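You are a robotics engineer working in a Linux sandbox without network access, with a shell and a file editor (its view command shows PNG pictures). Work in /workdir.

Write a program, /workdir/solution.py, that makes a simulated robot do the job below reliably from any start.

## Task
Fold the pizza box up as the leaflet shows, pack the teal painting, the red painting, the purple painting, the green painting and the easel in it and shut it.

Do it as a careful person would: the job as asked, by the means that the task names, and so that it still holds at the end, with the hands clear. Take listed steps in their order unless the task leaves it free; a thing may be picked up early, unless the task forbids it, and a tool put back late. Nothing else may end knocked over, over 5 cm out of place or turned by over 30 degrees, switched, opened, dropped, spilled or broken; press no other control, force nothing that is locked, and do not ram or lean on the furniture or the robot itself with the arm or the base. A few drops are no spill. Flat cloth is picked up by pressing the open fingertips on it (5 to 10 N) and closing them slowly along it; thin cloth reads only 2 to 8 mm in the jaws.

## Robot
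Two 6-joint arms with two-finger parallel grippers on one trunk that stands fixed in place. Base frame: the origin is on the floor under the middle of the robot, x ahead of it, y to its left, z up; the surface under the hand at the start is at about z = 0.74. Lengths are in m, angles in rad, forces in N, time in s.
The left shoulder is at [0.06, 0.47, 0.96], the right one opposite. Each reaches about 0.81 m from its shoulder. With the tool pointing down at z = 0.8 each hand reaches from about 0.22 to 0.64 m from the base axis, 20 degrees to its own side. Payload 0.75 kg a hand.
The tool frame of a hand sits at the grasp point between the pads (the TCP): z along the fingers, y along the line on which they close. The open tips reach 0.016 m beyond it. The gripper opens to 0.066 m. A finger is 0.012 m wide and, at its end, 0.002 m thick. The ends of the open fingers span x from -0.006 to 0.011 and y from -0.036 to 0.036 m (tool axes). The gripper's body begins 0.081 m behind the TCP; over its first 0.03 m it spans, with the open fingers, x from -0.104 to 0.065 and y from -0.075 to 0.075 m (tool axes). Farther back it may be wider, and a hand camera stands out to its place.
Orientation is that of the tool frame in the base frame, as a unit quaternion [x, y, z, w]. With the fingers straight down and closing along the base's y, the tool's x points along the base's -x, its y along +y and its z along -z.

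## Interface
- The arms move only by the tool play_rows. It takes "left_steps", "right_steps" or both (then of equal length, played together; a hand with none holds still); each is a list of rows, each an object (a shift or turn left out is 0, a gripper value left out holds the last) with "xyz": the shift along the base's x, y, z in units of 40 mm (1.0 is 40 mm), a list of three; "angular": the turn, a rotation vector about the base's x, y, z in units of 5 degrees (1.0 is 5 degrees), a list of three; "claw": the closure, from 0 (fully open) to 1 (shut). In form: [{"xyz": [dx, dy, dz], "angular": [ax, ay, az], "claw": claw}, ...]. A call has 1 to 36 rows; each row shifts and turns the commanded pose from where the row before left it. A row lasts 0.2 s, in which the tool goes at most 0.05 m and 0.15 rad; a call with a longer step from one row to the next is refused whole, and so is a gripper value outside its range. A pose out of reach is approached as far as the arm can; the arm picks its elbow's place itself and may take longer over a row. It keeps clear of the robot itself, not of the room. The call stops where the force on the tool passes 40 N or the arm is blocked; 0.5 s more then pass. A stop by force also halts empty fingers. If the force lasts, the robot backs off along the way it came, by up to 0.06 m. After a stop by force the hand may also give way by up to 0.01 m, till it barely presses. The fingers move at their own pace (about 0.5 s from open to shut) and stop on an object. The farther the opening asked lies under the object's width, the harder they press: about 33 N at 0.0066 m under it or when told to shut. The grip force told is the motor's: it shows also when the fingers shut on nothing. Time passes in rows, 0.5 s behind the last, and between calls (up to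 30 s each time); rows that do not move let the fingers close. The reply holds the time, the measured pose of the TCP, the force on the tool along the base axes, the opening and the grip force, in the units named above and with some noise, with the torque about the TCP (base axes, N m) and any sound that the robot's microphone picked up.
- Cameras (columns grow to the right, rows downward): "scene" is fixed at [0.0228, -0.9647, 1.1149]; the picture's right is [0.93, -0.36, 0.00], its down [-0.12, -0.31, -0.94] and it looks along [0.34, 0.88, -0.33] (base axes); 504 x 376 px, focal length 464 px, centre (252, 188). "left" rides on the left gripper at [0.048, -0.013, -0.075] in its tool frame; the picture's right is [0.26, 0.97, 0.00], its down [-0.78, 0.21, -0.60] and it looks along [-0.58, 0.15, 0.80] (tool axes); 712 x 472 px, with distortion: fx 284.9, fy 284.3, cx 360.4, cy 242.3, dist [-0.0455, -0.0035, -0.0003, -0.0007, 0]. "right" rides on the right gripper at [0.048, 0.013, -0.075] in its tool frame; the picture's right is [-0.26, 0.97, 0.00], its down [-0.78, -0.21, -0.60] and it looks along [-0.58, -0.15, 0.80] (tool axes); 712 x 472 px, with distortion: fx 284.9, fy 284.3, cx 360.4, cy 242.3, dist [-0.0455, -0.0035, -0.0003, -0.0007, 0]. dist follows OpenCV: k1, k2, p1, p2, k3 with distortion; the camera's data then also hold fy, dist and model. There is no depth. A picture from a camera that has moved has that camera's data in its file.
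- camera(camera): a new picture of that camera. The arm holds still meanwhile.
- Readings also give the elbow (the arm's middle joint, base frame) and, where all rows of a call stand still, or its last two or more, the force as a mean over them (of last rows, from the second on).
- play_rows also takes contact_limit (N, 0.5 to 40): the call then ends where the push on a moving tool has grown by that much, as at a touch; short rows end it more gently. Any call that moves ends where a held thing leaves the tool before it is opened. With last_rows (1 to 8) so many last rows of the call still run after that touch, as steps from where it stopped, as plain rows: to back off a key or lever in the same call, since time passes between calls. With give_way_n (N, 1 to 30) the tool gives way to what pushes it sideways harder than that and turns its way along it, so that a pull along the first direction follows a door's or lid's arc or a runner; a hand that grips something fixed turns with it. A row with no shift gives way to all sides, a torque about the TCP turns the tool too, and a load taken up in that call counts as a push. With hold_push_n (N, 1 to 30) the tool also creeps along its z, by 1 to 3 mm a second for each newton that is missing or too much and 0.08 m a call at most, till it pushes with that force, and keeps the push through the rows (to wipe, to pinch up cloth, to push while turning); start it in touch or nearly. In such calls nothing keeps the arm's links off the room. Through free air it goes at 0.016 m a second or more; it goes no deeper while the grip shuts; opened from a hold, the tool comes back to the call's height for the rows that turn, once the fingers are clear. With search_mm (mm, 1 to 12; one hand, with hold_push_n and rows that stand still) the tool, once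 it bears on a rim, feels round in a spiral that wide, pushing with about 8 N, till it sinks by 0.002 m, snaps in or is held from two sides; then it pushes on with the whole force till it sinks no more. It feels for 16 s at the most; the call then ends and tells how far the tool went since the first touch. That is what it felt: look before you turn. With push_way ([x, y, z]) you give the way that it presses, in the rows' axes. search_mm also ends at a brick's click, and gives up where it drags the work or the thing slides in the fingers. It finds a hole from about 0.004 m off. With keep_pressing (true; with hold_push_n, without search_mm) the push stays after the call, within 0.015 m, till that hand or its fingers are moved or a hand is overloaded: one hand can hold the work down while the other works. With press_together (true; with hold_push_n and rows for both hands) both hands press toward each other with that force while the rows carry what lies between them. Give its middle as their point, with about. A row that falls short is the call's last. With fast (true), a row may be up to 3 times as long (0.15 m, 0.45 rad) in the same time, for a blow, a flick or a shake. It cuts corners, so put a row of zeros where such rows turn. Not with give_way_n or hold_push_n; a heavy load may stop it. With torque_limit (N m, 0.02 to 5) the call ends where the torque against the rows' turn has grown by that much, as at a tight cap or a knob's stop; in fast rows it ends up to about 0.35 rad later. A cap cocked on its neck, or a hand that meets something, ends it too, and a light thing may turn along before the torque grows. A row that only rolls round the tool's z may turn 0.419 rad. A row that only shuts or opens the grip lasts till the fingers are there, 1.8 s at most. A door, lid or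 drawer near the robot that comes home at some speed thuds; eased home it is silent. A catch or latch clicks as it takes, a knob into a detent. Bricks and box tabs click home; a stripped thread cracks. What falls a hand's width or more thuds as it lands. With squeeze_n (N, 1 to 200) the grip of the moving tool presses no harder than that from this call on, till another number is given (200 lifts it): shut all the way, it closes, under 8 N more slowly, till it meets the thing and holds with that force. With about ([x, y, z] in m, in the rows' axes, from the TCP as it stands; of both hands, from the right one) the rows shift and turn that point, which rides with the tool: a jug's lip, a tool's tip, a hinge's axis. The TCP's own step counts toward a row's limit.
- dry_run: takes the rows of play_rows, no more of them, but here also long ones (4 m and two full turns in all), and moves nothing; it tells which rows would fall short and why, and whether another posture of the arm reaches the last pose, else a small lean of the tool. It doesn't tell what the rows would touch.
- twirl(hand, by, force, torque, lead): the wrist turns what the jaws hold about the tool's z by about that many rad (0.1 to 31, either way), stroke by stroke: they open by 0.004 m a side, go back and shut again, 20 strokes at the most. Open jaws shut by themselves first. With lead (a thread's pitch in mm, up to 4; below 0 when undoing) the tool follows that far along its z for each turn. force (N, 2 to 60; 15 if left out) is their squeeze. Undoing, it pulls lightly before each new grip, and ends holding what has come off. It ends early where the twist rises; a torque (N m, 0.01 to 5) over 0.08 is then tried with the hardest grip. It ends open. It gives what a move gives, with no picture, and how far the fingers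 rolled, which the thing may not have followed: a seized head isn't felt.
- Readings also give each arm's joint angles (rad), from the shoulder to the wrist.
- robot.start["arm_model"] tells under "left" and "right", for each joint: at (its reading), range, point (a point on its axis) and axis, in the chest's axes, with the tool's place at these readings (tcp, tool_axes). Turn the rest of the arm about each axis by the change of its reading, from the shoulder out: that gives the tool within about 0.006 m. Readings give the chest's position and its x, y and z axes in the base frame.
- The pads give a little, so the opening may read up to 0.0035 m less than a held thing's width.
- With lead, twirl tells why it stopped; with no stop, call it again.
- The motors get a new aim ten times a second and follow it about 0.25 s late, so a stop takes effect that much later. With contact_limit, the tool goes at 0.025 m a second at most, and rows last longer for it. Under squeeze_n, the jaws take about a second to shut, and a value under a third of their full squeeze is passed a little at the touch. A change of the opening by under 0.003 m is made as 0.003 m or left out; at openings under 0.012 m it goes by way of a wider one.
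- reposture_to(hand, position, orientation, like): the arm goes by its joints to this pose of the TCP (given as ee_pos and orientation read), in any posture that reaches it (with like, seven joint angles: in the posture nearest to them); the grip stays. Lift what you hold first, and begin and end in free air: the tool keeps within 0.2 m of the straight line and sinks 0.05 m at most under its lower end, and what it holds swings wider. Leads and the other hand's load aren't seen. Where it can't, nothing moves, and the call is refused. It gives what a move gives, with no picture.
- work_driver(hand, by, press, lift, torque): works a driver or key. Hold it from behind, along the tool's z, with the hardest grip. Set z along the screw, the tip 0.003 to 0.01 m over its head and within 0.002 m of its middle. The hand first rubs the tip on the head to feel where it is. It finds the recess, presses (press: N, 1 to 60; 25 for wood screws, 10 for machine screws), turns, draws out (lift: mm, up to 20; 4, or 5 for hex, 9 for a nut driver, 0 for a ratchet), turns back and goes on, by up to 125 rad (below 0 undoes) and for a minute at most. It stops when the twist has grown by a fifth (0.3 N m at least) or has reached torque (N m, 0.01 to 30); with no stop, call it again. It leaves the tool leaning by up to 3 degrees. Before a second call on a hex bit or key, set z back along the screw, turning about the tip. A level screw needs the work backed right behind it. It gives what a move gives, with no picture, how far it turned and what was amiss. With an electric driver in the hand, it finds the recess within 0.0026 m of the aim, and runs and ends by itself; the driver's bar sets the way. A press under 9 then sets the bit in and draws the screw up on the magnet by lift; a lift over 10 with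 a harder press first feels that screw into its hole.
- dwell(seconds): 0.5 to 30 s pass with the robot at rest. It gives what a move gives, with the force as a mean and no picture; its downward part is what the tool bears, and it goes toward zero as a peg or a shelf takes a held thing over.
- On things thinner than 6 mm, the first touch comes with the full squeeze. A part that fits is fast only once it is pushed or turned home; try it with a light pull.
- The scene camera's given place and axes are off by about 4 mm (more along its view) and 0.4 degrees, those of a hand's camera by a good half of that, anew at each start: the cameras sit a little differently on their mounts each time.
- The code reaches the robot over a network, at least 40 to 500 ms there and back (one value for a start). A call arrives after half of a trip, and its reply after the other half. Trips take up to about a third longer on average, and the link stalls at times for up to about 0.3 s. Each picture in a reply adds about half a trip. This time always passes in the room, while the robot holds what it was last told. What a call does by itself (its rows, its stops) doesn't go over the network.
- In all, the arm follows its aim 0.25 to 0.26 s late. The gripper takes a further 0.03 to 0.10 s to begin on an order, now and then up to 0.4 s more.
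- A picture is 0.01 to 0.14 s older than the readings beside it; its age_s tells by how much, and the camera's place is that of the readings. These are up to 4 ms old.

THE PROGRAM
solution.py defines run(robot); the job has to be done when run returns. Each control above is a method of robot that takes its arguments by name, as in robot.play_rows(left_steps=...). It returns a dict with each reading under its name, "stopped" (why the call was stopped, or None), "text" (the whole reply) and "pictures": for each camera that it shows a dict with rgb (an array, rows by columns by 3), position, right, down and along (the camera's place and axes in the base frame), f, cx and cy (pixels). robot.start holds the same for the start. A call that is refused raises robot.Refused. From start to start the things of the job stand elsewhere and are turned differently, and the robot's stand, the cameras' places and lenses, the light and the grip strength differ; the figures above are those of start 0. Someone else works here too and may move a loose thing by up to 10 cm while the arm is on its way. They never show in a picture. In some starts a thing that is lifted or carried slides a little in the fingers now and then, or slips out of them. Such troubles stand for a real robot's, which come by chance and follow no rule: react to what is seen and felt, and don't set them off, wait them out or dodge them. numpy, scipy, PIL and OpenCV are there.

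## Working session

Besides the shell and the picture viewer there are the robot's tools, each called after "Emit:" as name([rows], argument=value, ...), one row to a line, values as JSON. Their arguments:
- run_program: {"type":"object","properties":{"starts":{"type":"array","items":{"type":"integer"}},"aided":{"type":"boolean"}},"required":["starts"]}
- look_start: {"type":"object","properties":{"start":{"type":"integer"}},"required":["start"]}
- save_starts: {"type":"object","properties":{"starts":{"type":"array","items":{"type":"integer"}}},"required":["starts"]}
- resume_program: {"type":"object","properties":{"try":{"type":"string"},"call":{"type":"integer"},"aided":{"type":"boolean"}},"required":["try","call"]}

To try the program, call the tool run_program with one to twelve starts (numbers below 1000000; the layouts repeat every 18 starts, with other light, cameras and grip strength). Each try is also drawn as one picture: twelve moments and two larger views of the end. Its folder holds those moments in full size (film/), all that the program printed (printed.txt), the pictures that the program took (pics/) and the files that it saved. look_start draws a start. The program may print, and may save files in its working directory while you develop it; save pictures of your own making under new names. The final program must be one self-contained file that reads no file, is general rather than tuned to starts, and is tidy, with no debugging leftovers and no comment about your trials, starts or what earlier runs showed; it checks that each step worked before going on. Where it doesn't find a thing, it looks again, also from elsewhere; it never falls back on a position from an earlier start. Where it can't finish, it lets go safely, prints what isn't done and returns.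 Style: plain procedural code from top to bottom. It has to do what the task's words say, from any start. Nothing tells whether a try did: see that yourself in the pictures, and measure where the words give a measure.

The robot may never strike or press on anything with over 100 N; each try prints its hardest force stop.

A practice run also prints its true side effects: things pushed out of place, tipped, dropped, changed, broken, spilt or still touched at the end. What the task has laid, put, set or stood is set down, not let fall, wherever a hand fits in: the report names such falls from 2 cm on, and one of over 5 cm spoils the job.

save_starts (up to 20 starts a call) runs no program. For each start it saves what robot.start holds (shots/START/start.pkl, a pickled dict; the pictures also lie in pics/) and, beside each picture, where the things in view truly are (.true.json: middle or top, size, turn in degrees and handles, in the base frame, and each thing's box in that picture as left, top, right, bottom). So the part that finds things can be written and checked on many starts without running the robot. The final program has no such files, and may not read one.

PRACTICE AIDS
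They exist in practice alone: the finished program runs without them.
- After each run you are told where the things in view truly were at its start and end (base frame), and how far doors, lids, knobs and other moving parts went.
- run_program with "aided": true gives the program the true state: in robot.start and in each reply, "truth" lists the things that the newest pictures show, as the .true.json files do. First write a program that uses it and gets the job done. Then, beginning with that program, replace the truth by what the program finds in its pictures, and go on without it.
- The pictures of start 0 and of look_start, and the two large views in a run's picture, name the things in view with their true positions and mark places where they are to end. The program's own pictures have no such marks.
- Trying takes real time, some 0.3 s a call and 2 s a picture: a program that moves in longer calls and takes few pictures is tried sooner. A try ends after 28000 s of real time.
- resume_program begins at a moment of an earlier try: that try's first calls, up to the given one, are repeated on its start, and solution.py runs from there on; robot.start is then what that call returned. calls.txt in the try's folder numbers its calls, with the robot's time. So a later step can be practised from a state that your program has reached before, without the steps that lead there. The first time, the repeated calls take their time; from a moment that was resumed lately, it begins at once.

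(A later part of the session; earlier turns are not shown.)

```bash
cd /workdir; ls; wc -l src/*.py; cat mk.sh; cat src/a_core.py
```

```text
__pycache__
dev
last.sh
mk.sh
pics
runs
shots
show.sh
solution.py
src
start0
tmp
  367 src/a_core.py
  260 src/b_box.py
  113 src/b_track.py
  196 src/c_survey.py
  154 src/dev.py
  441 src/e_fold.py
  178 src/f_hem.py
  183 src/g_lid.py
 1892 total
#!/bin/bash
# usage: mk.sh exp.py [checkpoint.pkl | runfolder call]
cd /workdir
{ cat src/[a-c]_*.py; cat src/[e-y]_*.py 2>/dev/null; cat src/dev.py
if [ -n "$3" ]; then python3 -c "
import pickle,base64
print('CK = %r' % base64.b64encode(pickle.load(open('runs/$2/cks.pkl','rb'))[$3]).decode())"
elif [ -n "$2" ]; then echo "CK = '$(base64 -w0 $2)'"; else echo "CK = None"; fi
cat $1; } > solution.py
python3 -m py_compile solution.py
"""Fold a pizza box from its flat blank, pack four paintings and an easel in it, and shut it."""
import re
from types import SimpleNamespace

import cv2
import numpy as np
from scipy.ndimage import map_coordinates
from scipy.optimize import least_squares
from scipy.spatial.distance import cdist
from scipy.spatial.transform import Rotation

HANDS = ("left", "right")
JOINTS = [0, 1, 3, 4, 5, 6]     # the third of the seven listed joints is a dummy
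TABLE = 0.74
TIP = 0.0152                    # the fingertips lie this far beyond the TCP
JAW = 0.066
EX, EY, EZ = np.eye(3)
DOWN = np.diag([-1.0, 1.0, -1.0])
BODY_X = 0.185                  # the hands have to stay ahead of the robot's body
SHADE_X = 0.215                 # nearer than this, the body hides or darkens the table
BOARD = np.array([0.3, 0.22, 0.009])
LEAFLET_X = 0.53                # beyond this the leaflet stands, leaning back
HULL = np.array([[0, 78, -72], [0, -78, -72], [0, 78, -96], [0, -78, -96], [60, 0, -75], [-104, 0, -120], [0, 0, 15]]) / 1000
# Balls that cover a hand: middle in the tool frame, radius.
BALLS = np.array([[4, 0, 2, 14], [0, 0, -35, 32], [0, 55, -84, 30], [0, -55, -84, 30], [0, 0, -84, 32], [52, 0, -82, 28],
                  [-50, 0, -120, 32], [-82, 0, -120, 30], [0, 0, -130, 42], [0, 0, -190, 45]]) / 1000


class Failed(Exception):
    """A step could not be done."""


# ---------------------------------------------------------------- rotations

def turn(axis, angle):
    """Rotation matrix about a unit axis (angle in rad)."""
    x, y, z = axis
    c, s = np.cos(angle), np.sin(angle)
    k = 1 - c
    return np.array([[c + x * x * k, x * y * k - z * s, x * z * k + y * s],
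                     [y * x * k + z * s, c + y * y * k, y * z * k - x * s],
                     [z * x * k - y * s, z * y * k + x * s, c + z * z * k]])


def deg(axis, angle):
    return turn(axis, np.radians(angle))


def from_vec(vec):
    angle = np.linalg.norm(vec)
    return turn(np.asarray(vec) / angle, angle) if angle > 1e-12 else np.eye(3)


def to_vec(rot):
    vec = 0.5 * np.array([rot[2, 1] - rot[1, 2], rot[0, 2] - rot[2, 0], rot[1, 0] - rot[0, 1]])
    sine, cosine = np.linalg.norm(vec), 0.5 * (np.trace(rot) - 1)
    if cosine < -0.9:
        return Rotation.from_matrix(rot).as_rotvec()
    return vec * (np.arctan2(sine, cosine) / sine) if sine > 1e-12 else vec


def nearest_rotation(matrix):
    u, _, vt = np.linalg.svd(matrix)
    return u @ vt


def unit(vec):
    return np.asarray(vec, float) / np.linalg.norm(vec)


def mm(*values):
    return np.array(values, float) / 1000


# ---------------------------------------------------------------- arm model

# The tool rests short of its command: per joint by friction (against the last motion) and by sag.
# Parameters: command offset (6), friction (6), sag per N m (4), friction per N m (2).
LAG_GUESS = 1e-3 * np.array([0, 0, 0, 0, 0, 0, 2.4, 4, 8.3, 2.2, 3.6, 2.6, -2.1, -2.4, -11, -6, 1.25, -0.55])
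LAG_SPREAD = 1e-3 * np.array([4, 4, 4, 10, 10, 10, 1, 2.5, 2.5, 1, 1.5, 1, 0.4, 0.6, 3, 2, 0.3, 0.3])
# The readings are off by joint zeros (6) and flex per N m (2); the camera by its mount (3 + 3).
FLAW_GUESS = np.r_[np.zeros(6), -0.0008, -0.0014, np.zeros(6)]
FLAW_SPREAD = np.r_[0.01, 0.015, 0.015, 0.04, 0.04, 0.05, 0.0006, 0.001, [0.002] * 3, [0.004] * 3]
STIFFNESS = np.array([215, 215, 200, 45, 48, 35.0])     # N m / rad


def make_arm(start, hand):
    model = start["arm_model"][hand]
    chest, origin = np.array(start["chest axes"]).T, np.array(start["chest position"])
    axes = np.array(model["axis"])[JOINTS] @ chest.T
    arm = SimpleNamespace(
        hand=hand, at=np.array(model["at"])[JOINTS], limits=np.array(model["range"])[JOINTS],
        points=np.array(model["point"])[JOINTS] @ chest.T + origin,
        axes=axes / np.linalg.norm(axes, axis=1)[:, None], tcp=chest @ model["tcp"] + origin,
        tool=nearest_rotation(chest @ np.array(model["tool_axes"]).T),
        flaw=FLAW_GUESS.copy(), lag=LAG_GUESS.copy(), lag_cov=np.diag(LAG_SPREAD ** 2), side=np.zeros(6),
        aim=None, anchor=None)
    read_arm(arm, start)
    arm.command = command_for(arm, arm.q)
    arm.claw = 1 - arm.opening / JAW
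    return arm


def chain(arm, q):
    """TCP position and rotation, and each joint's point and axis, at these joint angles."""
    rot, shift, points, axes = np.eye(3), np.zeros(3), [], []
    for point, axis, angle in zip(arm.points, arm.axes, q - arm.at):
        points.append(rot @ point + shift)
        axes.append(rot @ axis)
        rot = rot @ turn(axis, angle)
        shift = points[-1] - rot @ point
    return rot @ arm.tcp + shift, rot @ arm.tool, np.array(points), np.array(axes)


def jacobian(pos, points, axes):
    return np.vstack([np.cross(axes, pos - points).T, axes.T])


def solve_joints(arm, pos, rot, q):
    """Joint angles near q for a pose, and what is left of the pose error."""
    for _ in range(50):
        p, r, points, axes = chain(arm, q)
        error = np.r_[pos - p, to_vec(rot @ r.T)]
        if np.abs(error).max() < 2e-5:
            break
        jac = jacobian(p, points, axes)
        step = np.linalg.solve(jac.T @ jac + 1e-5 * np.eye(6), jac.T @ error)
        q = np.clip(q + step * min(1, 0.3 / np.abs(step).max()), *arm.limits.T)
    return q, np.abs(error).max()


def weight_torques(arm, q):
    pos, rot, points, axes = chain(arm, q)
    torques = np.zeros(6)
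    for count, centre, mass in ((2, (points[1] + points[2]) / 2, 0.8), (3, (points[2] + points[4]) / 2, 0.9),
                                (6, pos - 0.13 * rot[:, 2], 1.0)):
        lever = centre - points[:count]
        torques[:count] += 9.81 * mass * (axes[:count, 1] * lever[:, 0] - axes[:count, 0] * lever[:, 1])
    return torques


def joint_error(flaw, torques):
    """True joint angles less the read ones."""
    return flaw[:6] + np.r_[0, flaw[6:8] * (torques[1:3] - [7.0, 4.0]), 0, 0, 0]


def read_arm(arm, reply):
    hand = arm.hand
    arm.read = np.array(reply[hand + "_ee_pos"]), Rotation.from_quat(reply[hand + "_orientation"]).as_matrix()
    arm.q = solve_joints(arm, *arm.read, np.array(reply[hand + "_joint angles"])[JOINTS])[0]
    arm.opening = reply[hand + "_opening"]
    arm.force = np.array(reply[hand + "_ft_force"])


def true_joints(arm):
    return arm.q + joint_error(arm.flaw, weight_torques(arm, arm.q))


def true_pose(arm):
    return chain(arm, true_joints(arm))[:2]


def lag_terms(arm, q, side):
    """Matrix from the lag parameters to the command's lead over the pose (position, rotation)."""
    pos, rot, points, axes = chain(arm, q)
    jac, torques = jacobian(pos, points, axes), weight_torques(arm, q)
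    offset = np.eye(6)
    offset[3:, 3:] = rot
    return pos, rot, jac, np.hstack([offset, jac * side, (jac * torques)[:, 1:5], (jac * side * np.abs(torques))[:, 1:3]])


def command_for(arm, q, wrench=np.zeros(6)):
    """The command for a pose. While the tool presses, friction is not allowed for, so that the force stays steady."""
    pos, rot, jac, terms = lag_terms(arm, q, arm.side * max(1 - np.linalg.norm(wrench[:3]) / 8, 0))
    lead = terms @ arm.lag + jac @ (jac.T @ wrench / STIFFNESS)
    return pos + lead[:3], from_vec(lead[3:]) @ rot


def friction_at(arm, tip, a, b):
    """The force that the joints' friction takes from a fingertip that stands still while the tool turns from a to b."""
    q = solve_joints(arm, a.pos, a.rot, posture_for(arm, a.pos, a.rot))[0]
    side = np.clip((solve_joints(arm, b.pos, b.rot, q)[0] - q) / 0.02, -1, 1)
    lead = side * (arm.lag[6:12] + np.r_[0, arm.lag[16:] * np.abs(weight_torques(arm, q)[1:3]), 0, 0, 0])
    jac = jacobian(tip, *chain(arm, q)[2:])[:3]
    return np.linalg.solve(jac / STIFFNESS @ jac.T, jac @ lead)


def learn_lag(arm):
    """Kalman update of the lag model from a move that ended in free air."""
    pos, rot, _, terms = lag_terms(arm, arm.q, arm.side)
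    lead = np.r_[arm.command[0] - pos, to_vec(arm.command[1] @ rot.T)]
    cov = arm.lag_cov + np.diag(np.r_[[0.0005] * 3, [0.001] * 3, np.zeros(12)] ** 2)
    spread = terms @ cov @ terms.T + np.diag(np.r_[[0.0006] * 3, [0.0025] * 3] ** 2)
    surprise = lead - terms @ arm.lag
    if surprise @ np.linalg.solve(spread, surprise) > 60:
        cov = cov + np.diag(np.r_[surprise[:3], [np.linalg.norm(surprise[3:])] * 3, np.zeros(12)] ** 2)
        spread = terms @ cov @ terms.T + np.diag(np.r_[[0.0006] * 3, [0.0025] * 3] ** 2)
    gain = cov @ terms.T @ np.linalg.inv(spread)
    arm.lag = arm.lag + gain @ surprise
    arm.lag_cov = cov - gain @ terms @ cov


# ---------------------------------------------------------------- motion

def take_reply(job, reply):
    job.reply = reply
    job.clicked |= "click" in reply["text"]
    for arm in job.arms.values():
        read_arm(arm, reply)
    return reply


def pose(pos, rot, opening=None, wrench=np.zeros(6)):
    """A point of a path: true TCP pose, jaw opening, and the force and torque that the tool is to exert."""
    return SimpleNamespace(pos=np.array(pos, float), rot=rot, opening=opening, wrench=wrench)


def commands_along(arm, path):
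    """Commanded poses that make the true tool follow a path, with friction and sag allowed for,
    and the rows that each needs: while the tool presses, no joint is to turn fast."""
    q_true, anchor, commands = true_joints(arm), arm.anchor if arm.aim else arm.q, []
    for point in path:
        before, (q_true, miss) = q_true, solve_joints(arm, point.pos, point.rot, q_true)
        if miss > 0.003:
            raise Failed("the %s arm cannot reach %s" % (arm.hand, np.round(point.pos, 3)))
        q = q_true - joint_error(arm.flaw, weight_torques(arm, q_true))
        reverse = (q - anchor) * arm.side < -0.0015
        onward = ((q - anchor) * arm.side > 0) | ((arm.side == 0) & (np.abs(q - anchor) > 0.0015))
        arm.side = np.where(reverse | onward, np.sign(q - anchor), arm.side)
        anchor = np.where(reverse | onward, q, anchor)
        commands.append((*command_for(arm, q, point.wrench), point.opening, point.wrench.any() * np.abs(q_true - before).max() / 0.07))
    arm.aim, arm.anchor = path[-1], anchor
    return commands


def rows_for(job, paths):
    """The rows of each hand for paths of equal length, and the number of the point that each row goes to."""
    commands = {hand: commands_along(job.arms[hand], path) for hand, path in paths.items()}
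    rows, numbers = {hand: [] for hand in paths}, []
    for number, aims in enumerate(zip(*commands.values())):
        steps = {}
        for hand, (pos, rot, opening, _) in zip(paths, aims):
            arm = job.arms[hand]
            claw = arm.claw if opening is None else float(np.clip(1 - opening / JAW, 0, 1))
            steps[hand] = pos - arm.command[0], to_vec(rot @ arm.command[1].T), claw
            arm.command, arm.claw = (pos, rot), claw
        parts = 1 + int(max(max(np.linalg.norm(shift) / 0.048, np.linalg.norm(spin) / 0.145, aim[3])
                            for (shift, spin, _), aim in zip(steps.values(), aims)))
        numbers += [number] * parts
        for hand, (shift, spin, claw) in steps.items():
            rows[hand] += [{"xyz": (shift / 0.04 / parts).tolist(),
                            "angular": (np.degrees(spin) / 5 / parts).tolist(), "claw": claw}] * parts
    return rows, numbers


def play(job, paths, free=True, carrying=False, **options):
    """Plays one path per hand, a row per point, and tells if it was not stopped. free: the tools end touching nothing stiff.
    Card that slides in the jaws can be taken for a lost load: unless a thing is carried, the paths then go on."""
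    count = max(len(path) for path in paths.values())
    paths = {hand: path + path[-1:] * (count - len(path)) for hand, path in paths.items()}
    rows, numbers = rows_for(job, paths)
    for first in range(0, len(numbers), 36):
        steps = {hand + "_steps": hand_rows[first:first + 36] for hand, hand_rows in rows.items()}
        reply = take_reply(job, job.robot.play_rows(**steps, **options))
        if reply["stopped"] or "out of reach" in reply["text"]:
            for hand in paths:
                arm = job.arms[hand]
                arm.side, arm.aim = np.zeros(6), None
                arm.command, arm.claw = command_for(arm, arm.q), arm.claw if carrying else 1 - arm.opening / JAW
                arm.lag_cov[:6, :6] += np.diag(LAG_SPREAD[:6] ** 2)
            slid = re.search(r"row (\d+).*held thing left", reply["stopped"] or "")
            if slid and not carrying:
                number = numbers[min(first + int(slid[1]), len(numbers)) - 1]
                return play(job, {hand: path[number:] + path[-1:] for hand, path in paths.items()}, free, **options)
            return False
    if free:
        for hand in paths:
            learn_lag(job.arms[hand])
            job.arms[hand].aim = None
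    return True


def between(a, b, step, ease=False):
    """Points from a (left out) to b, at most step metres or 6 * step rad apart."""
    spin = to_vec(b.rot @ a.rot.T)
    size = max(np.linalg.norm(b.pos - a.pos) / step, np.linalg.norm(spin) / min(6 * step, 0.13),
               np.linalg.norm(b.wrench[:3] - a.wrench[:3]) / (1500 * step))
    jaws = a.opening is not None and b.opening is not None
    if jaws:
        size = max(size, abs(b.opening - a.opening) / (2 * step))
    shares = list(np.linspace(0, 1, int(size) + 2)[1:])
    if ease and size > 1:
        shares[-1:] = [1 - 0.4 * shares[0], 1 - 0.1 * shares[0], 1]
    return [pose(a.pos + t * (b.pos - a.pos), from_vec(t * spin) @ a.rot,
                 a.opening + t * (b.opening - a.opening) if jaws else b.opening, a.wrench + t * (b.wrench - a.wrench))
            for t in shares]


def path_through(job, hand, points, step, start=None):
    last, path = start or job.arms[hand].aim or pose(*true_pose(job.arms[hand])), []
    for index, point in enumerate(points):
        path += between(last, point, step, ease=index == len(points) - 1 and step > 0.008)
        last = point
    return path


def move(job, hand, *points, step=0.025, free=True, start=None, **options):
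    """Straight moves through the given points."""
    return play(job, {hand: path_through(job, hand, points, step, start)}, free, **options)


def settle(job, hand, point, tolerance=0.0008):
    """Corrects what is left of the position error in free air."""
    for _ in range(3):
        if np.linalg.norm(true_pose(job.arms[hand])[0] - point.pos) < tolerance:
            break
        play(job, {hand: [point] * 2})


def posture_for(arm, pos, rot):
    """A first guess of the joints for a pose: elbow up, wrist bent down."""
    wrist = pos - 0.2 * rot[:, 2] - arm.points[1]
    q = np.array([np.arctan2(wrist[1], wrist[0]) * arm.axes[0, 2], 0.4, 1.4, 0.0, 1.2, 0.0])
    reached = chain(arm, q)[1]
    lean = np.cross(reached[:, 2], rot[:, 2])
    spin = to_vec(rot @ (from_vec(lean) @ reached).T)
    q[5] = np.clip(spin @ rot[:, 2] * np.sign(chain(arm, q)[3][5] @ reached[:, 2]), -3, 3)
    return q


def balls_of(arm, q):
    """Middles and radii of balls that cover a hand and its forearm."""
    pos, rot, points, _ = chain(arm, q)
    forearm = points[4] + np.linspace(0, 1, 6)[:, None] * (points[2] - points[4])
    return np.vstack([pos + BALLS[:, :3] @ rot.T, forearm]), np.r_[BALLS[:, 3], [0.045] * 6]


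def balls_now(job, hand):
    return balls_of(job.arms[hand], true_joints(job.arms[hand]))


def balls_along(arm, points):
    """The balls that cover an arm at all these poses."""
    q, balls = posture_for(arm, points[0].pos, points[0].rot), []
    for point in points:
        q = solve_joints(arm, point.pos, point.rot, q)[0]
        balls.append(balls_of(arm, q))
    return np.vstack([middles for middles, _ in balls]), np.concatenate([radii for _, radii in balls])


def gap_between(a, b):
    return (cdist(a[0], b[0]) - a[1][:, None] - b[1][None]).min()


def ease_of(arm, points, other=None):
    """The least room (rad) along a path to a joint limit, a singular posture, the robot's body or the other
    arm's balls; below 0: no way."""
    q, room = posture_for(arm, points[0].pos, points[0].rot), 0.5
    for point in points[:1] + [p for a, b in zip(points, points[1:]) for p in between(a, b, 0.03)]:
        q, miss = solve_joints(arm, point.pos, point.rot, q)
        if miss > 0.001:
            return -1 - miss
        gap = (point.pos + HULL @ point.rot.T)[:, 0].min() - BODY_X
        if other:
            gap = min(gap, gap_between(balls_of(arm, q), other) / 2)
        room = min(room, (q - arm.limits[:, 0]).min(), (arm.limits[:, 1] - q).min(), q[2] - 0.4, abs(q[4]) - 0.15, 20 * gap)
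    return room
```

```bash
cd /workdir; cat src/b_box.py src/b_track.py
```

```text
# ---------------------------------------------------------------- the box

# Box frame: origin on the table under the middle of the floor, y toward the slotted front wall, z up.
# Each panel: parent, a point of its crease, the crease's axis, its outline in the flat blank (mm),
# and which edges of the outline are cut. "far" is +x, "near" is -x.
CARD = 0.003


def make_panels():
    def whole(half):
        return half + [(-x, y) for x, y in half[::-1]]

    panels = {
        "floor": (None, (0, 0), (1, 0), whole([(96.5, -91.5), (96.5, 91.5)]), ()),
        "front": ("floor", (0, 91.5), (1, 0), whole([(98, 91.5), (98, 139.6)]), (0, 2)),
        "top": ("front", (0, 139.6), (1, 0), whole([(93.8, 139.6), (93.8, 146.3)]), (0, 2)),
        "inner": ("top", (0, 146.3), (1, 0), whole([(93.8, 146.3), (91.1, 192.6), (70, 192.6), (69, 195.6),
                                                    (36, 195.6), (35, 192.6)]), tuple(range(11))),
        "back": ("floor", (0, -91.5), (-1, 0), whole([(96.5, -139.6), (96.5, -91.5)]), (0, 2)),
        "lid": ("back", (0, -139.6), (-1, 0), whole([(93.3, -313.6), (93.3, -139.6)]), ()),
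        "flap": ("lid", (0, -313.6), (-1, 0), whole([(76, -354.3), (87.8, -313.6)]), (0, 2, 3))}
    for sign, name in ((1, "far"), (-1, "near")):
        for part, parent, point, axis, outline, cut in (
                ("side", "floor", (96.5, 0), (0, -sign), [(96.5, -88.2), (144.7, -88.2), (144.7, 88.2), (96.5, 88.2)], (1,)),
                ("front ear", name + " side", (0, 88.2), (1, 0),
                 [(99.1, 88.2), (142.8, 88.2), (142.8, 128.3), (132.9, 148.2), (99.1, 148.2)], (1, 2, 3, 4)),
                ("back ear", name + " side", (0, -88.2), (-1, 0),
                 [(99.4, -88.2), (142.9, -88.2), (142.9, -124.2), (133, -144), (99.4, -144)], (1, 2, 3, 4)),
                ("wing", "lid", (93.3, 0), (0, -sign), [(93.3, -306.9), (132.5, -291.7), (132.5, -190.3), (120, -166.9),
                                                        (110, -154.5), (101, -148.6), (93.3, -146.6)], (0, 1, 2, 3, 4, 5))):
            panels[name + " " + part] = (parent, (sign * point[0], point[1]), axis,
                                         [(sign * x, y) for x, y in outline], cut)
    made = {}
    for name, (parent, point, axis, outline, cut) in panels.items():
        outline = np.array(outline, float) / 1000
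        along = np.roll(outline, -1, axis=0) - outline
        sense = np.sign(np.sum(outline[:, 0] * along[:, 1] - outline[:, 1] * along[:, 0]))
        outward = sense * np.c_[along[:, 1], -along[:, 0]] / np.linalg.norm(along, axis=1)[:, None]
        made[name] = SimpleNamespace(parent=parent, pivot=np.r_[mm(*point), CARD / 2], axis=np.r_[axis, 0.0],
                                     outline=outline, outward=outward, cut=cut)
    return made


PANELS = make_panels()
CREASES = [name for name in PANELS if name != "floor"]


def box_frame(place):
    """Rotation and origin of the box frame for a place (x, y, yaw)."""
    return turn(EZ, place[2]), np.r_[place[:2], TABLE]


def panel_frames(place, folds):
    """For each panel the rotation and shift that take flat-blank points to the base frame (folds in degrees)."""
    frames = {"floor": box_frame(place)}
    for name in CREASES:
        panel = PANELS[name]
        rot, shift = frames[panel.parent]
        folded = rot @ deg(panel.axis, folds[name])
        frames[name] = folded, shift + (rot - folded) @ panel.pivot
    return frames


def edge_samples(name, edges, spacing):
    """Points along edges of a panel's outline, and the outward direction at each."""
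    panel, points, outward = PANELS[name], [np.zeros((0, 2))], [np.zeros((0, 2))]
    for index in edges:
        a, b = panel.outline[index], panel.outline[(index + 1) % len(panel.outline)]
        count = int(np.linalg.norm(b - a) / spacing)
        if count >= 2:
            points.append(a + (np.arange(count)[:, None] + 1) / (count + 1) * (b - a))
            outward.append(np.tile(panel.outward[index], (count, 1)))
    return np.vstack(points), np.vstack(outward)


def blank_outline():
    """Samples of the flat blank's outer outline (the narrow slits left out)."""
    parts = [edge_samples(name, panel.cut[:-1] if "ear" in name else panel.cut, 0.004)
             for name, panel in PANELS.items() if name not in ("front", "top", "back")]
    return np.vstack([part[0] for part in parts]), np.vstack([part[1] for part in parts])


# ---------------------------------------------------------------- pictures

def project(view, points, rot=None, pos=None):
    """Pixels of base-frame points, and whether each lies within the lens's field."""
    local = (points - (view.pos if pos is None else pos)) @ (view.rot if rot is None else rot)
    depth = np.maximum(local[..., 2], 1e-4)
    x, y = local[..., 0] / depth, local[..., 1] / depth
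    k1, k2, p1, p2, k3 = view.dist
    r2 = np.minimum(x * x + y * y, 3.6)
    gain = 1 + r2 * (k1 + r2 * (k2 + r2 * k3))
    u = (x * gain + 2 * p1 * x * y + p2 * (r2 + 2 * x * x)) * view.lens[0, 0] + view.lens[0, 2]
    v = (y * gain + p1 * (r2 + 2 * y * y) + 2 * p2 * x * y) * view.lens[1, 1] + view.lens[1, 2]
    height, width = view.rgb.shape[:2]
    seen = (local[..., 2] > 0.01) & (r2 < 3.5) & (u > 0) & (v > 0) & (u < width - 1) & (v < height - 1)
    return np.stack([u, v], axis=-1), seen


def sample(image, pixels, outside=np.nan):
    return map_coordinates(image, [pixels[..., 1], pixels[..., 0]], order=1, cval=outside)


def camera_pose(arm, view, flaw):
    """Where a hand's camera truly was, for given flaws of the arm."""
    pos, rot = chain(arm, view.q + joint_error(flaw, view.torques))[:2]
    return rot @ from_vec(flaw[11:14]) @ view.mount[0], pos + rot @ (view.mount[1] + flaw[8:11])


def make_view(job, camera, picture):
    rgb = np.asarray(picture["rgb"])[..., :3]
    smooth = cv2.GaussianBlur(rgb.astype(np.float32), (0, 0), 0.7)
    total = smooth.sum(axis=2)
    view = SimpleNamespace(
        camera=camera, rgb=rgb, smooth=smooth, light=total / 3, warmth=(smooth[..., 0] - smooth[..., 2]) / (total + 30),
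        lens=np.array([[picture["f"], 0, picture["cx"]], [0, picture.get("fy", picture["f"]), picture["cy"]], [0, 0, 1]]),
        dist=np.array(picture.get("dist", [0] * 5), float), pos=np.array(picture["position"], float),
        rot=nearest_rotation(np.array([picture["right"], picture["down"], picture["along"]], float).T))
    black = (view.light < 75) & (view.warmth < 0.06)
    view.hidden = cv2.dilate(cv2.morphologyEx(black.astype(np.uint8), cv2.MORPH_OPEN, np.ones((5, 5))),
                             np.ones((5, 5))).astype(np.float32)
    if camera in job.arms:
        arm = job.arms[camera]
        view.q, view.torques = arm.q.copy(), weight_torques(arm, arm.q)
        view.mount = arm.read[1].T @ view.rot, arm.read[1].T @ (view.pos - arm.read[0])
        view.rot, view.pos = camera_pose(arm, view, arm.flaw)
    return view


def look(job, camera):
    return make_view(job, camera, job.robot.camera(camera=camera)["pictures"][camera])


def top_down(view, image, xs, ys, height):
    """An image resampled on a level plane: rows along the base's x, columns along its y."""
    grid = np.stack([*np.meshgrid(xs, ys, indexing="ij"), np.full((len(xs), len(ys)), height)], axis=-1)
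    pixels, seen = project(view, grid)
    pixels = pixels.astype(np.float32)
    seen &= cv2.remap(view.hidden, pixels[..., 0], pixels[..., 1], cv2.INTER_LINEAR) < 0.5
    return cv2.remap(image, pixels[..., 0], pixels[..., 1], cv2.INTER_LINEAR), seen


def warm_share(view, warmth):
    """From -1 for the grey of the table to 1 for the brown of card or wood."""
    return np.clip((warmth - np.percentile(view.warmth[view.hidden == 0], 25) - 0.08) / 0.03, -1, 1)


def search_flat(views, outlines, box=None):
    """Coarse place of a flat brown shape: it is matched against the brown areas on the table, those of the box left out."""
    cell = 0.006
    xs, ys = np.arange(-0.25, 1.15, cell), np.arange(-1.1, 0.95, cell)
    grid, votes = np.stack(np.meshgrid(xs, ys, indexing="ij"), axis=-1), np.zeros((len(xs), len(ys)), np.float32)
    for view in views:
        warmth, seen = top_down(view, view.warmth, xs, ys, TABLE)
        votes += (seen & (np.linalg.norm(grid - view.pos[:2], axis=2) < 0.55)) * warm_share(view, warmth)
    if box is not None:
        covered = np.zeros(votes.shape, np.uint8)
        covered[tuple(np.round((box[:, :2] - grid[0, 0]) / cell).astype(int).T)] = 1
        votes[(cv2.dilate(covered, np.ones((5, 5))) > 0) | (grid[..., 0] < BODY_X)] = -0.3
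    votes, best = np.clip(votes, -1, 1), (-np.inf, None)
    for yaw in np.radians(np.arange(-180, 180, 3)):
        shape = np.zeros((141, 141), np.uint8)
        for outline in outlines:
            corners = outline @ turn(EZ, yaw)[:2, :2].T / cell + 70
            cv2.fillPoly(shape, [np.round(corners[:, ::-1]).astype(np.int32)], 1)
        template = 2.0 * shape - cv2.dilate(shape, np.ones((11, 11)))
        score = cv2.matchTemplate(votes, template.astype(np.float32), cv2.TM_CCORR) / np.abs(template).sum()
        row, column = np.unravel_index(score.argmax(), score.shape)
        if score.max() > best[0]:
            best = score.max(), np.array([xs[row + 70], ys[column + 70], yaw])
    return best


def find_edges(view, pixels, normals, reach):
    """Along each normal, the offset of the strongest step from card to table, and whether there is one."""
    offsets = np.arange(-reach - 2, reach + 2.01, 0.5)
    line = pixels[:, None] + offsets[None, :, None] * normals[:, None]
    profile = np.where(sample(view.hidden, line, 1) > 0, np.nan, sample(view.warmth, line))
    drop, offsets = np.nan_to_num(profile[:, :-4] - profile[:, 4:]), offsets[2:-2]
    peak = np.clip((drop * (1 - 0.3 * np.abs(offsets) / reach)).argmax(axis=1), 1, len(offsets) - 2)
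    before, at, after = (drop[np.arange(len(peak)), peak + shift] for shift in (-1, 0, 1))
    fine = 0.5 * np.clip(0.5 * (before - after) / np.minimum(before - 2 * at + after, -1e-9), -1, 1)
    return offsets[peak] + fine, (at > 0.025) & (before > 0) & (after > 0)


def edge_normals(view, points, along, outward, rot=None, pos=None):
    """Pixels of edge points, unit normals of the edges in the picture (outward), and which are in view."""
    pixels, seen = project(view, points, rot, pos)
    tangent = project(view, points + 0.001 * along, rot, pos)[0] - pixels
    normals = np.c_[tangent[:, 1], -tangent[:, 0]] / (np.linalg.norm(tangent, axis=1)[:, None] + 1e-9)
    facing = ((project(view, points + 0.001 * outward, rot, pos)[0] - pixels) * normals).sum(axis=1)
    return pixels, normals * np.where(facing < 0, -1, 1)[:, None], seen


def register_blank(view, place, reaches, nudge=(0, 0, 0)):
    """Fits the camera's pose to the flat blank's outline; returns the matched edges and their share."""
    flat, flat_out = blank_outline()
    box_rot, box_pos = box_frame(place)
    outward = np.c_[flat_out, np.zeros(len(flat))] @ box_rot.T
    rot, pos = from_vec(nudge) @ view.rot, view.pos
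    for reach in reaches:
        facing = ((pos - box_pos - np.c_[flat, np.zeros(len(flat))] @ box_rot.T) * outward).sum(axis=1) > 0
        local = np.c_[flat, np.where(facing, 0, CARD)]
        points = local @ box_rot.T + box_pos
        pixels, normals, seen = edge_normals(view, points, np.cross(EZ, outward), outward, rot, pos)
        seen &= (sample(view.hidden, pixels, 1) == 0) & (points[:, 0] > SHADE_X)
        offsets, found = find_edges(view, pixels, normals, reach)
        found &= seen
        target = (pixels + offsets[:, None] * normals)[found]

        def misses(x):
            r, p = from_vec(x[:3]) @ rot, pos + x[3:]
            edges = ((project(view, points[found], r, p)[0] - target) * normals[found]).sum(axis=1)
            return np.r_[edges, (p - view.pos) * reach / 0.06, to_vec(r @ view.rot.T) * reach / 0.3]

        fit = least_squares(misses, np.zeros(6), loss="cauchy", f_scale=reach / 4, x_scale=[1, 1, 1, 0.3, 0.3, 0.3],
                            max_nfev=12)
        rot, pos = from_vec(fit.x[:3]) @ rot, pos + fit.x[3:]
    good = np.abs(fit.fun[:-6]) < 1.0
    return SimpleNamespace(view=view, local=local[found][good], target=target[good], normals=normals[found][good],
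                           count=good.sum(), share=good.sum() / max(seen.sum(), 1))


def match_blank(view, place, sure):
    """register_blank from several first guesses; None if the outline is not there."""
    best = register_blank(view, place, (12, 8, 5, 3) if sure else (40, 30, 20, 12, 8, 5, 3))
    for nudge in np.vstack([np.zeros(3), 0.07 * np.eye(3), -0.07 * np.eye(3)]):
        if best.share > 0.75:
            break
        other = register_blank(view, place, (40, 30, 20, 12, 8, 5, 3), nudge)
        best = other if other.count > best.count else best
    return best if best.share > 0.55 and best.count > 50 else None


def add_match(job, match):
    """Fits joint zeros, flex and camera mounts of both arms, and the blank's places, to all matched outlines.
    A new match that does not agree with the others is left out; tells if it was taken."""
    arms, matches = [job.arms[hand] for hand in HANDS], job.matches + [(len(job.places) - 1, match)]
    first = np.r_[arms[0].flaw, arms[1].flaw, np.ravel(job.places)]

    def misses(x):
        flaws, rows = dict(zip(HANDS, x[:28].reshape(2, 14))), []
        for index, match in matches:
            view, (box_rot, box_pos) = match.view, box_frame(x[28:].reshape(-1, 3)[index])
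            rot, pos = camera_pose(job.arms[view.camera], view, flaws[view.camera])
            pixels = project(view, match.local @ box_rot.T + box_pos, rot, pos)[0]
            rows.append(((pixels - match.target) * match.normals).sum(axis=1) * np.sqrt(12 / match.count))
        return np.concatenate(rows + [(flaw - FLAW_GUESS) / FLAW_SPREAD for flaw in flaws.values()]
                              + [(x[28:] - first[28:]) / 0.1])

    fit = least_squares(misses, first, x_scale=np.r_[FLAW_SPREAD, FLAW_SPREAD, [0.01] * (len(first) - 28)], max_nfev=10)
    print("match", match.view.camera, match.count, "%.2f" % match.share, "%.1f" % (fit.cost - job.misfit))
    if fit.cost > job.misfit + 16:
        return False
    arms[0].flaw, arms[1].flaw = fit.x[:14], fit.x[14:28]
    job.matches, job.misfit, job.places = matches, fit.cost, list(fit.x[28:].reshape(-1, 3))
    job.place = job.places[-1]
    return True


# ---------------------------------------------------------------- following the box as it is folded

def make_rim():
    """Samples of all panels' edges on both faces: panel number, point and direction in the flat blank."""
    parts = []
    for number, name in enumerate(PANELS):
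        points, outward = edge_samples(name, range(len(PANELS[name].outline)), 0.005)
        parts += [np.c_[np.full(len(points), number), points, np.full(len(points), face), outward[:, ::-1] * [1, -1], 0 * points[:, 0]]
                  for face in (0, CARD)]
    rim = np.vstack(parts)
    return SimpleNamespace(panel=rim[:, 0].astype(int), local=rim[:, 1:4], along=rim[:, 4:])


def make_raster():
    """The flat blank in cells of half a millimetre, each holding its panel's number."""
    raster = np.full((1600, 1600), -1, np.int16)
    for number, panel in enumerate(PANELS.values()):
        cv2.fillPoly(raster, [np.round(panel.outline[:, ::-1] * 2000 + 800).astype(np.int32)], number)
    return raster


def make_skin():
    """Samples all over the panels: panel number and point in the flat blank."""
    rows, columns = np.nonzero(RASTER[::24, ::24] >= 0)
    inside = np.c_[rows * 0.012 - 0.4, columns * 0.012 - 0.4, np.full(len(rows), CARD / 2)]
    return SimpleNamespace(panel=RASTER[::24, ::24][rows, columns], local=inside)


RIM, RASTER = make_rim(), make_raster()
SKIN = make_skin()


def stacked_frames(place, folds):
    frames = panel_frames(place, folds)
    return np.array([frames[name][0] for name in PANELS]), np.array([frames[name][1] for name in PANELS])


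def placed(samples, frames, chosen=slice(None)):
    """Base-frame points of samples of the blank."""
    panel = samples.panel[chosen]
    return np.einsum("nij,nj->ni", frames[0][panel], samples.local[chosen]) + frames[1][panel]


def meets_box(frames, origin, rays):
    hit = np.zeros(rays.shape[:-1], bool)
    for number, (rot, shift) in enumerate(zip(*frames)):
        start, ways = (origin - shift) @ rot, rays @ rot
        for face in (0, CARD):
            far = (face - start[2]) / np.where(np.abs(ways[..., 2]) < 1e-6, 1e-6, ways[..., 2])
            cells = np.clip((start[:2] + far[..., None] * ways[..., :2]) * 2000 + 800.5, 0, 1599).astype(int)
            hit |= (far > 0) & (RASTER[cells[..., 0], cells[..., 1]] == number)
    return hit


def silhouette(view, frames):
    """The rim samples that bound the box in a picture: their numbers, pixels and outward normals."""
    points = placed(RIM, frames)
    pixels, seen = project(view, points)
    chosen = np.flatnonzero(seen & (sample(view.hidden, pixels, 1) == 0) & (points[:, 0] > SHADE_X))
    rays, along = points[chosen] - view.pos, np.einsum("nij,nj->ni", frames[0][RIM.panel[chosen]], RIM.along[chosen])
    rays /= np.linalg.norm(rays, axis=1)[:, None]
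    aside = np.cross(rays, along)
    size = np.linalg.norm(aside, axis=1)
    aside /= size[:, None] + 1e-9
    hit = meets_box(frames, view.pos, rays + np.array([-0.018, -0.003, 0.003, 0.018])[:, None, None] * aside)
    keep = (hit[0] == hit[1]) & (hit[1] != hit[2]) & (hit[2] == hit[3]) & (size > 0.3)
    outward = aside * np.where(hit[1], 1, -1)[:, None]
    return (chosen[keep], *edge_normals(view, points[chosen[keep]], along[keep], outward[keep])[:2])


def fit_box(views, place, folds, free, reaches):
    """Fits the box's place, and the folds named in free (with their spreads), to its outline in the pictures."""
    first, spread = np.r_[place, [folds[name] for name in free]], np.r_[0.03, 0.03, 0.15, list(free.values())]

    def state(x):
        x = first + x * spread
        return x[:3], {**folds, **dict(zip(free, x[3:]))}

    def misses(x):
        frames = stacked_frames(*state(x))
        return np.concatenate([((project(view, placed(RIM, frames, chosen))[0] - target) * normals).sum(axis=1)
                               for view, chosen, target, normals in edges] + [x * reach / 2])

    x = np.zeros(len(first))
    for reach in reaches:
        frames, edges, expected = stacked_frames(*state(x)), [], 0
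        for view in views:
            chosen, pixels, normals = silhouette(view, frames)
            offsets, found = find_edges(view, pixels, normals, reach)
            edges.append((view, chosen[found], (pixels + offsets[:, None] * normals)[found], normals[found]))
            expected += len(chosen)
        fit = least_squares(misses, x, loss="cauchy", f_scale=reach / 4, max_nfev=8)
        x = fit.x
    count = np.sum(np.abs(fit.fun[:-len(x)]) < 1.3)
    doubt = 3 * spread * np.sqrt(np.diag(np.linalg.inv(fit.jac.T @ fit.jac + 9 * np.eye(len(x)))))
    return SimpleNamespace(place=state(x)[0], folds=state(x)[1], count=count, share=count / max(expected, 1),
                           score=count - 0.6 * (expected - count), doubt=doubt)


def likely_places(views, place, folds):
    """The places near a place at which the box would cover the most brown and the least grey in the pictures."""
    skin, options = placed(SKIN, stacked_frames(np.zeros(3), folds), slice(0, None, 2)), []
    shifts = np.mgrid[-0.14:0.141:0.014, -0.14:0.141:0.014, 0:1].reshape(3, -1).T + np.r_[place[:2], 0]
    votes = [np.where(view.hidden > 0, 0, 2 * warm_share(view, view.warmth) - 1) for view in views]
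    for yaw in place[2] + np.radians(np.arange(-42, 43, 7)):
        points, score = shifts[:, None] + skin @ turn(EZ, yaw).T, 0
        for view, vote in zip(views, votes):
            pixels, seen = project(view, points)
            score = score + (seen * sample(vote, pixels, 0)).sum(axis=1)
        options.append((score.max(), *shifts[score.argmax(), :2], yaw))
    return [np.array(option[1:]) for option in sorted(options, reverse=True)[:3]]
```

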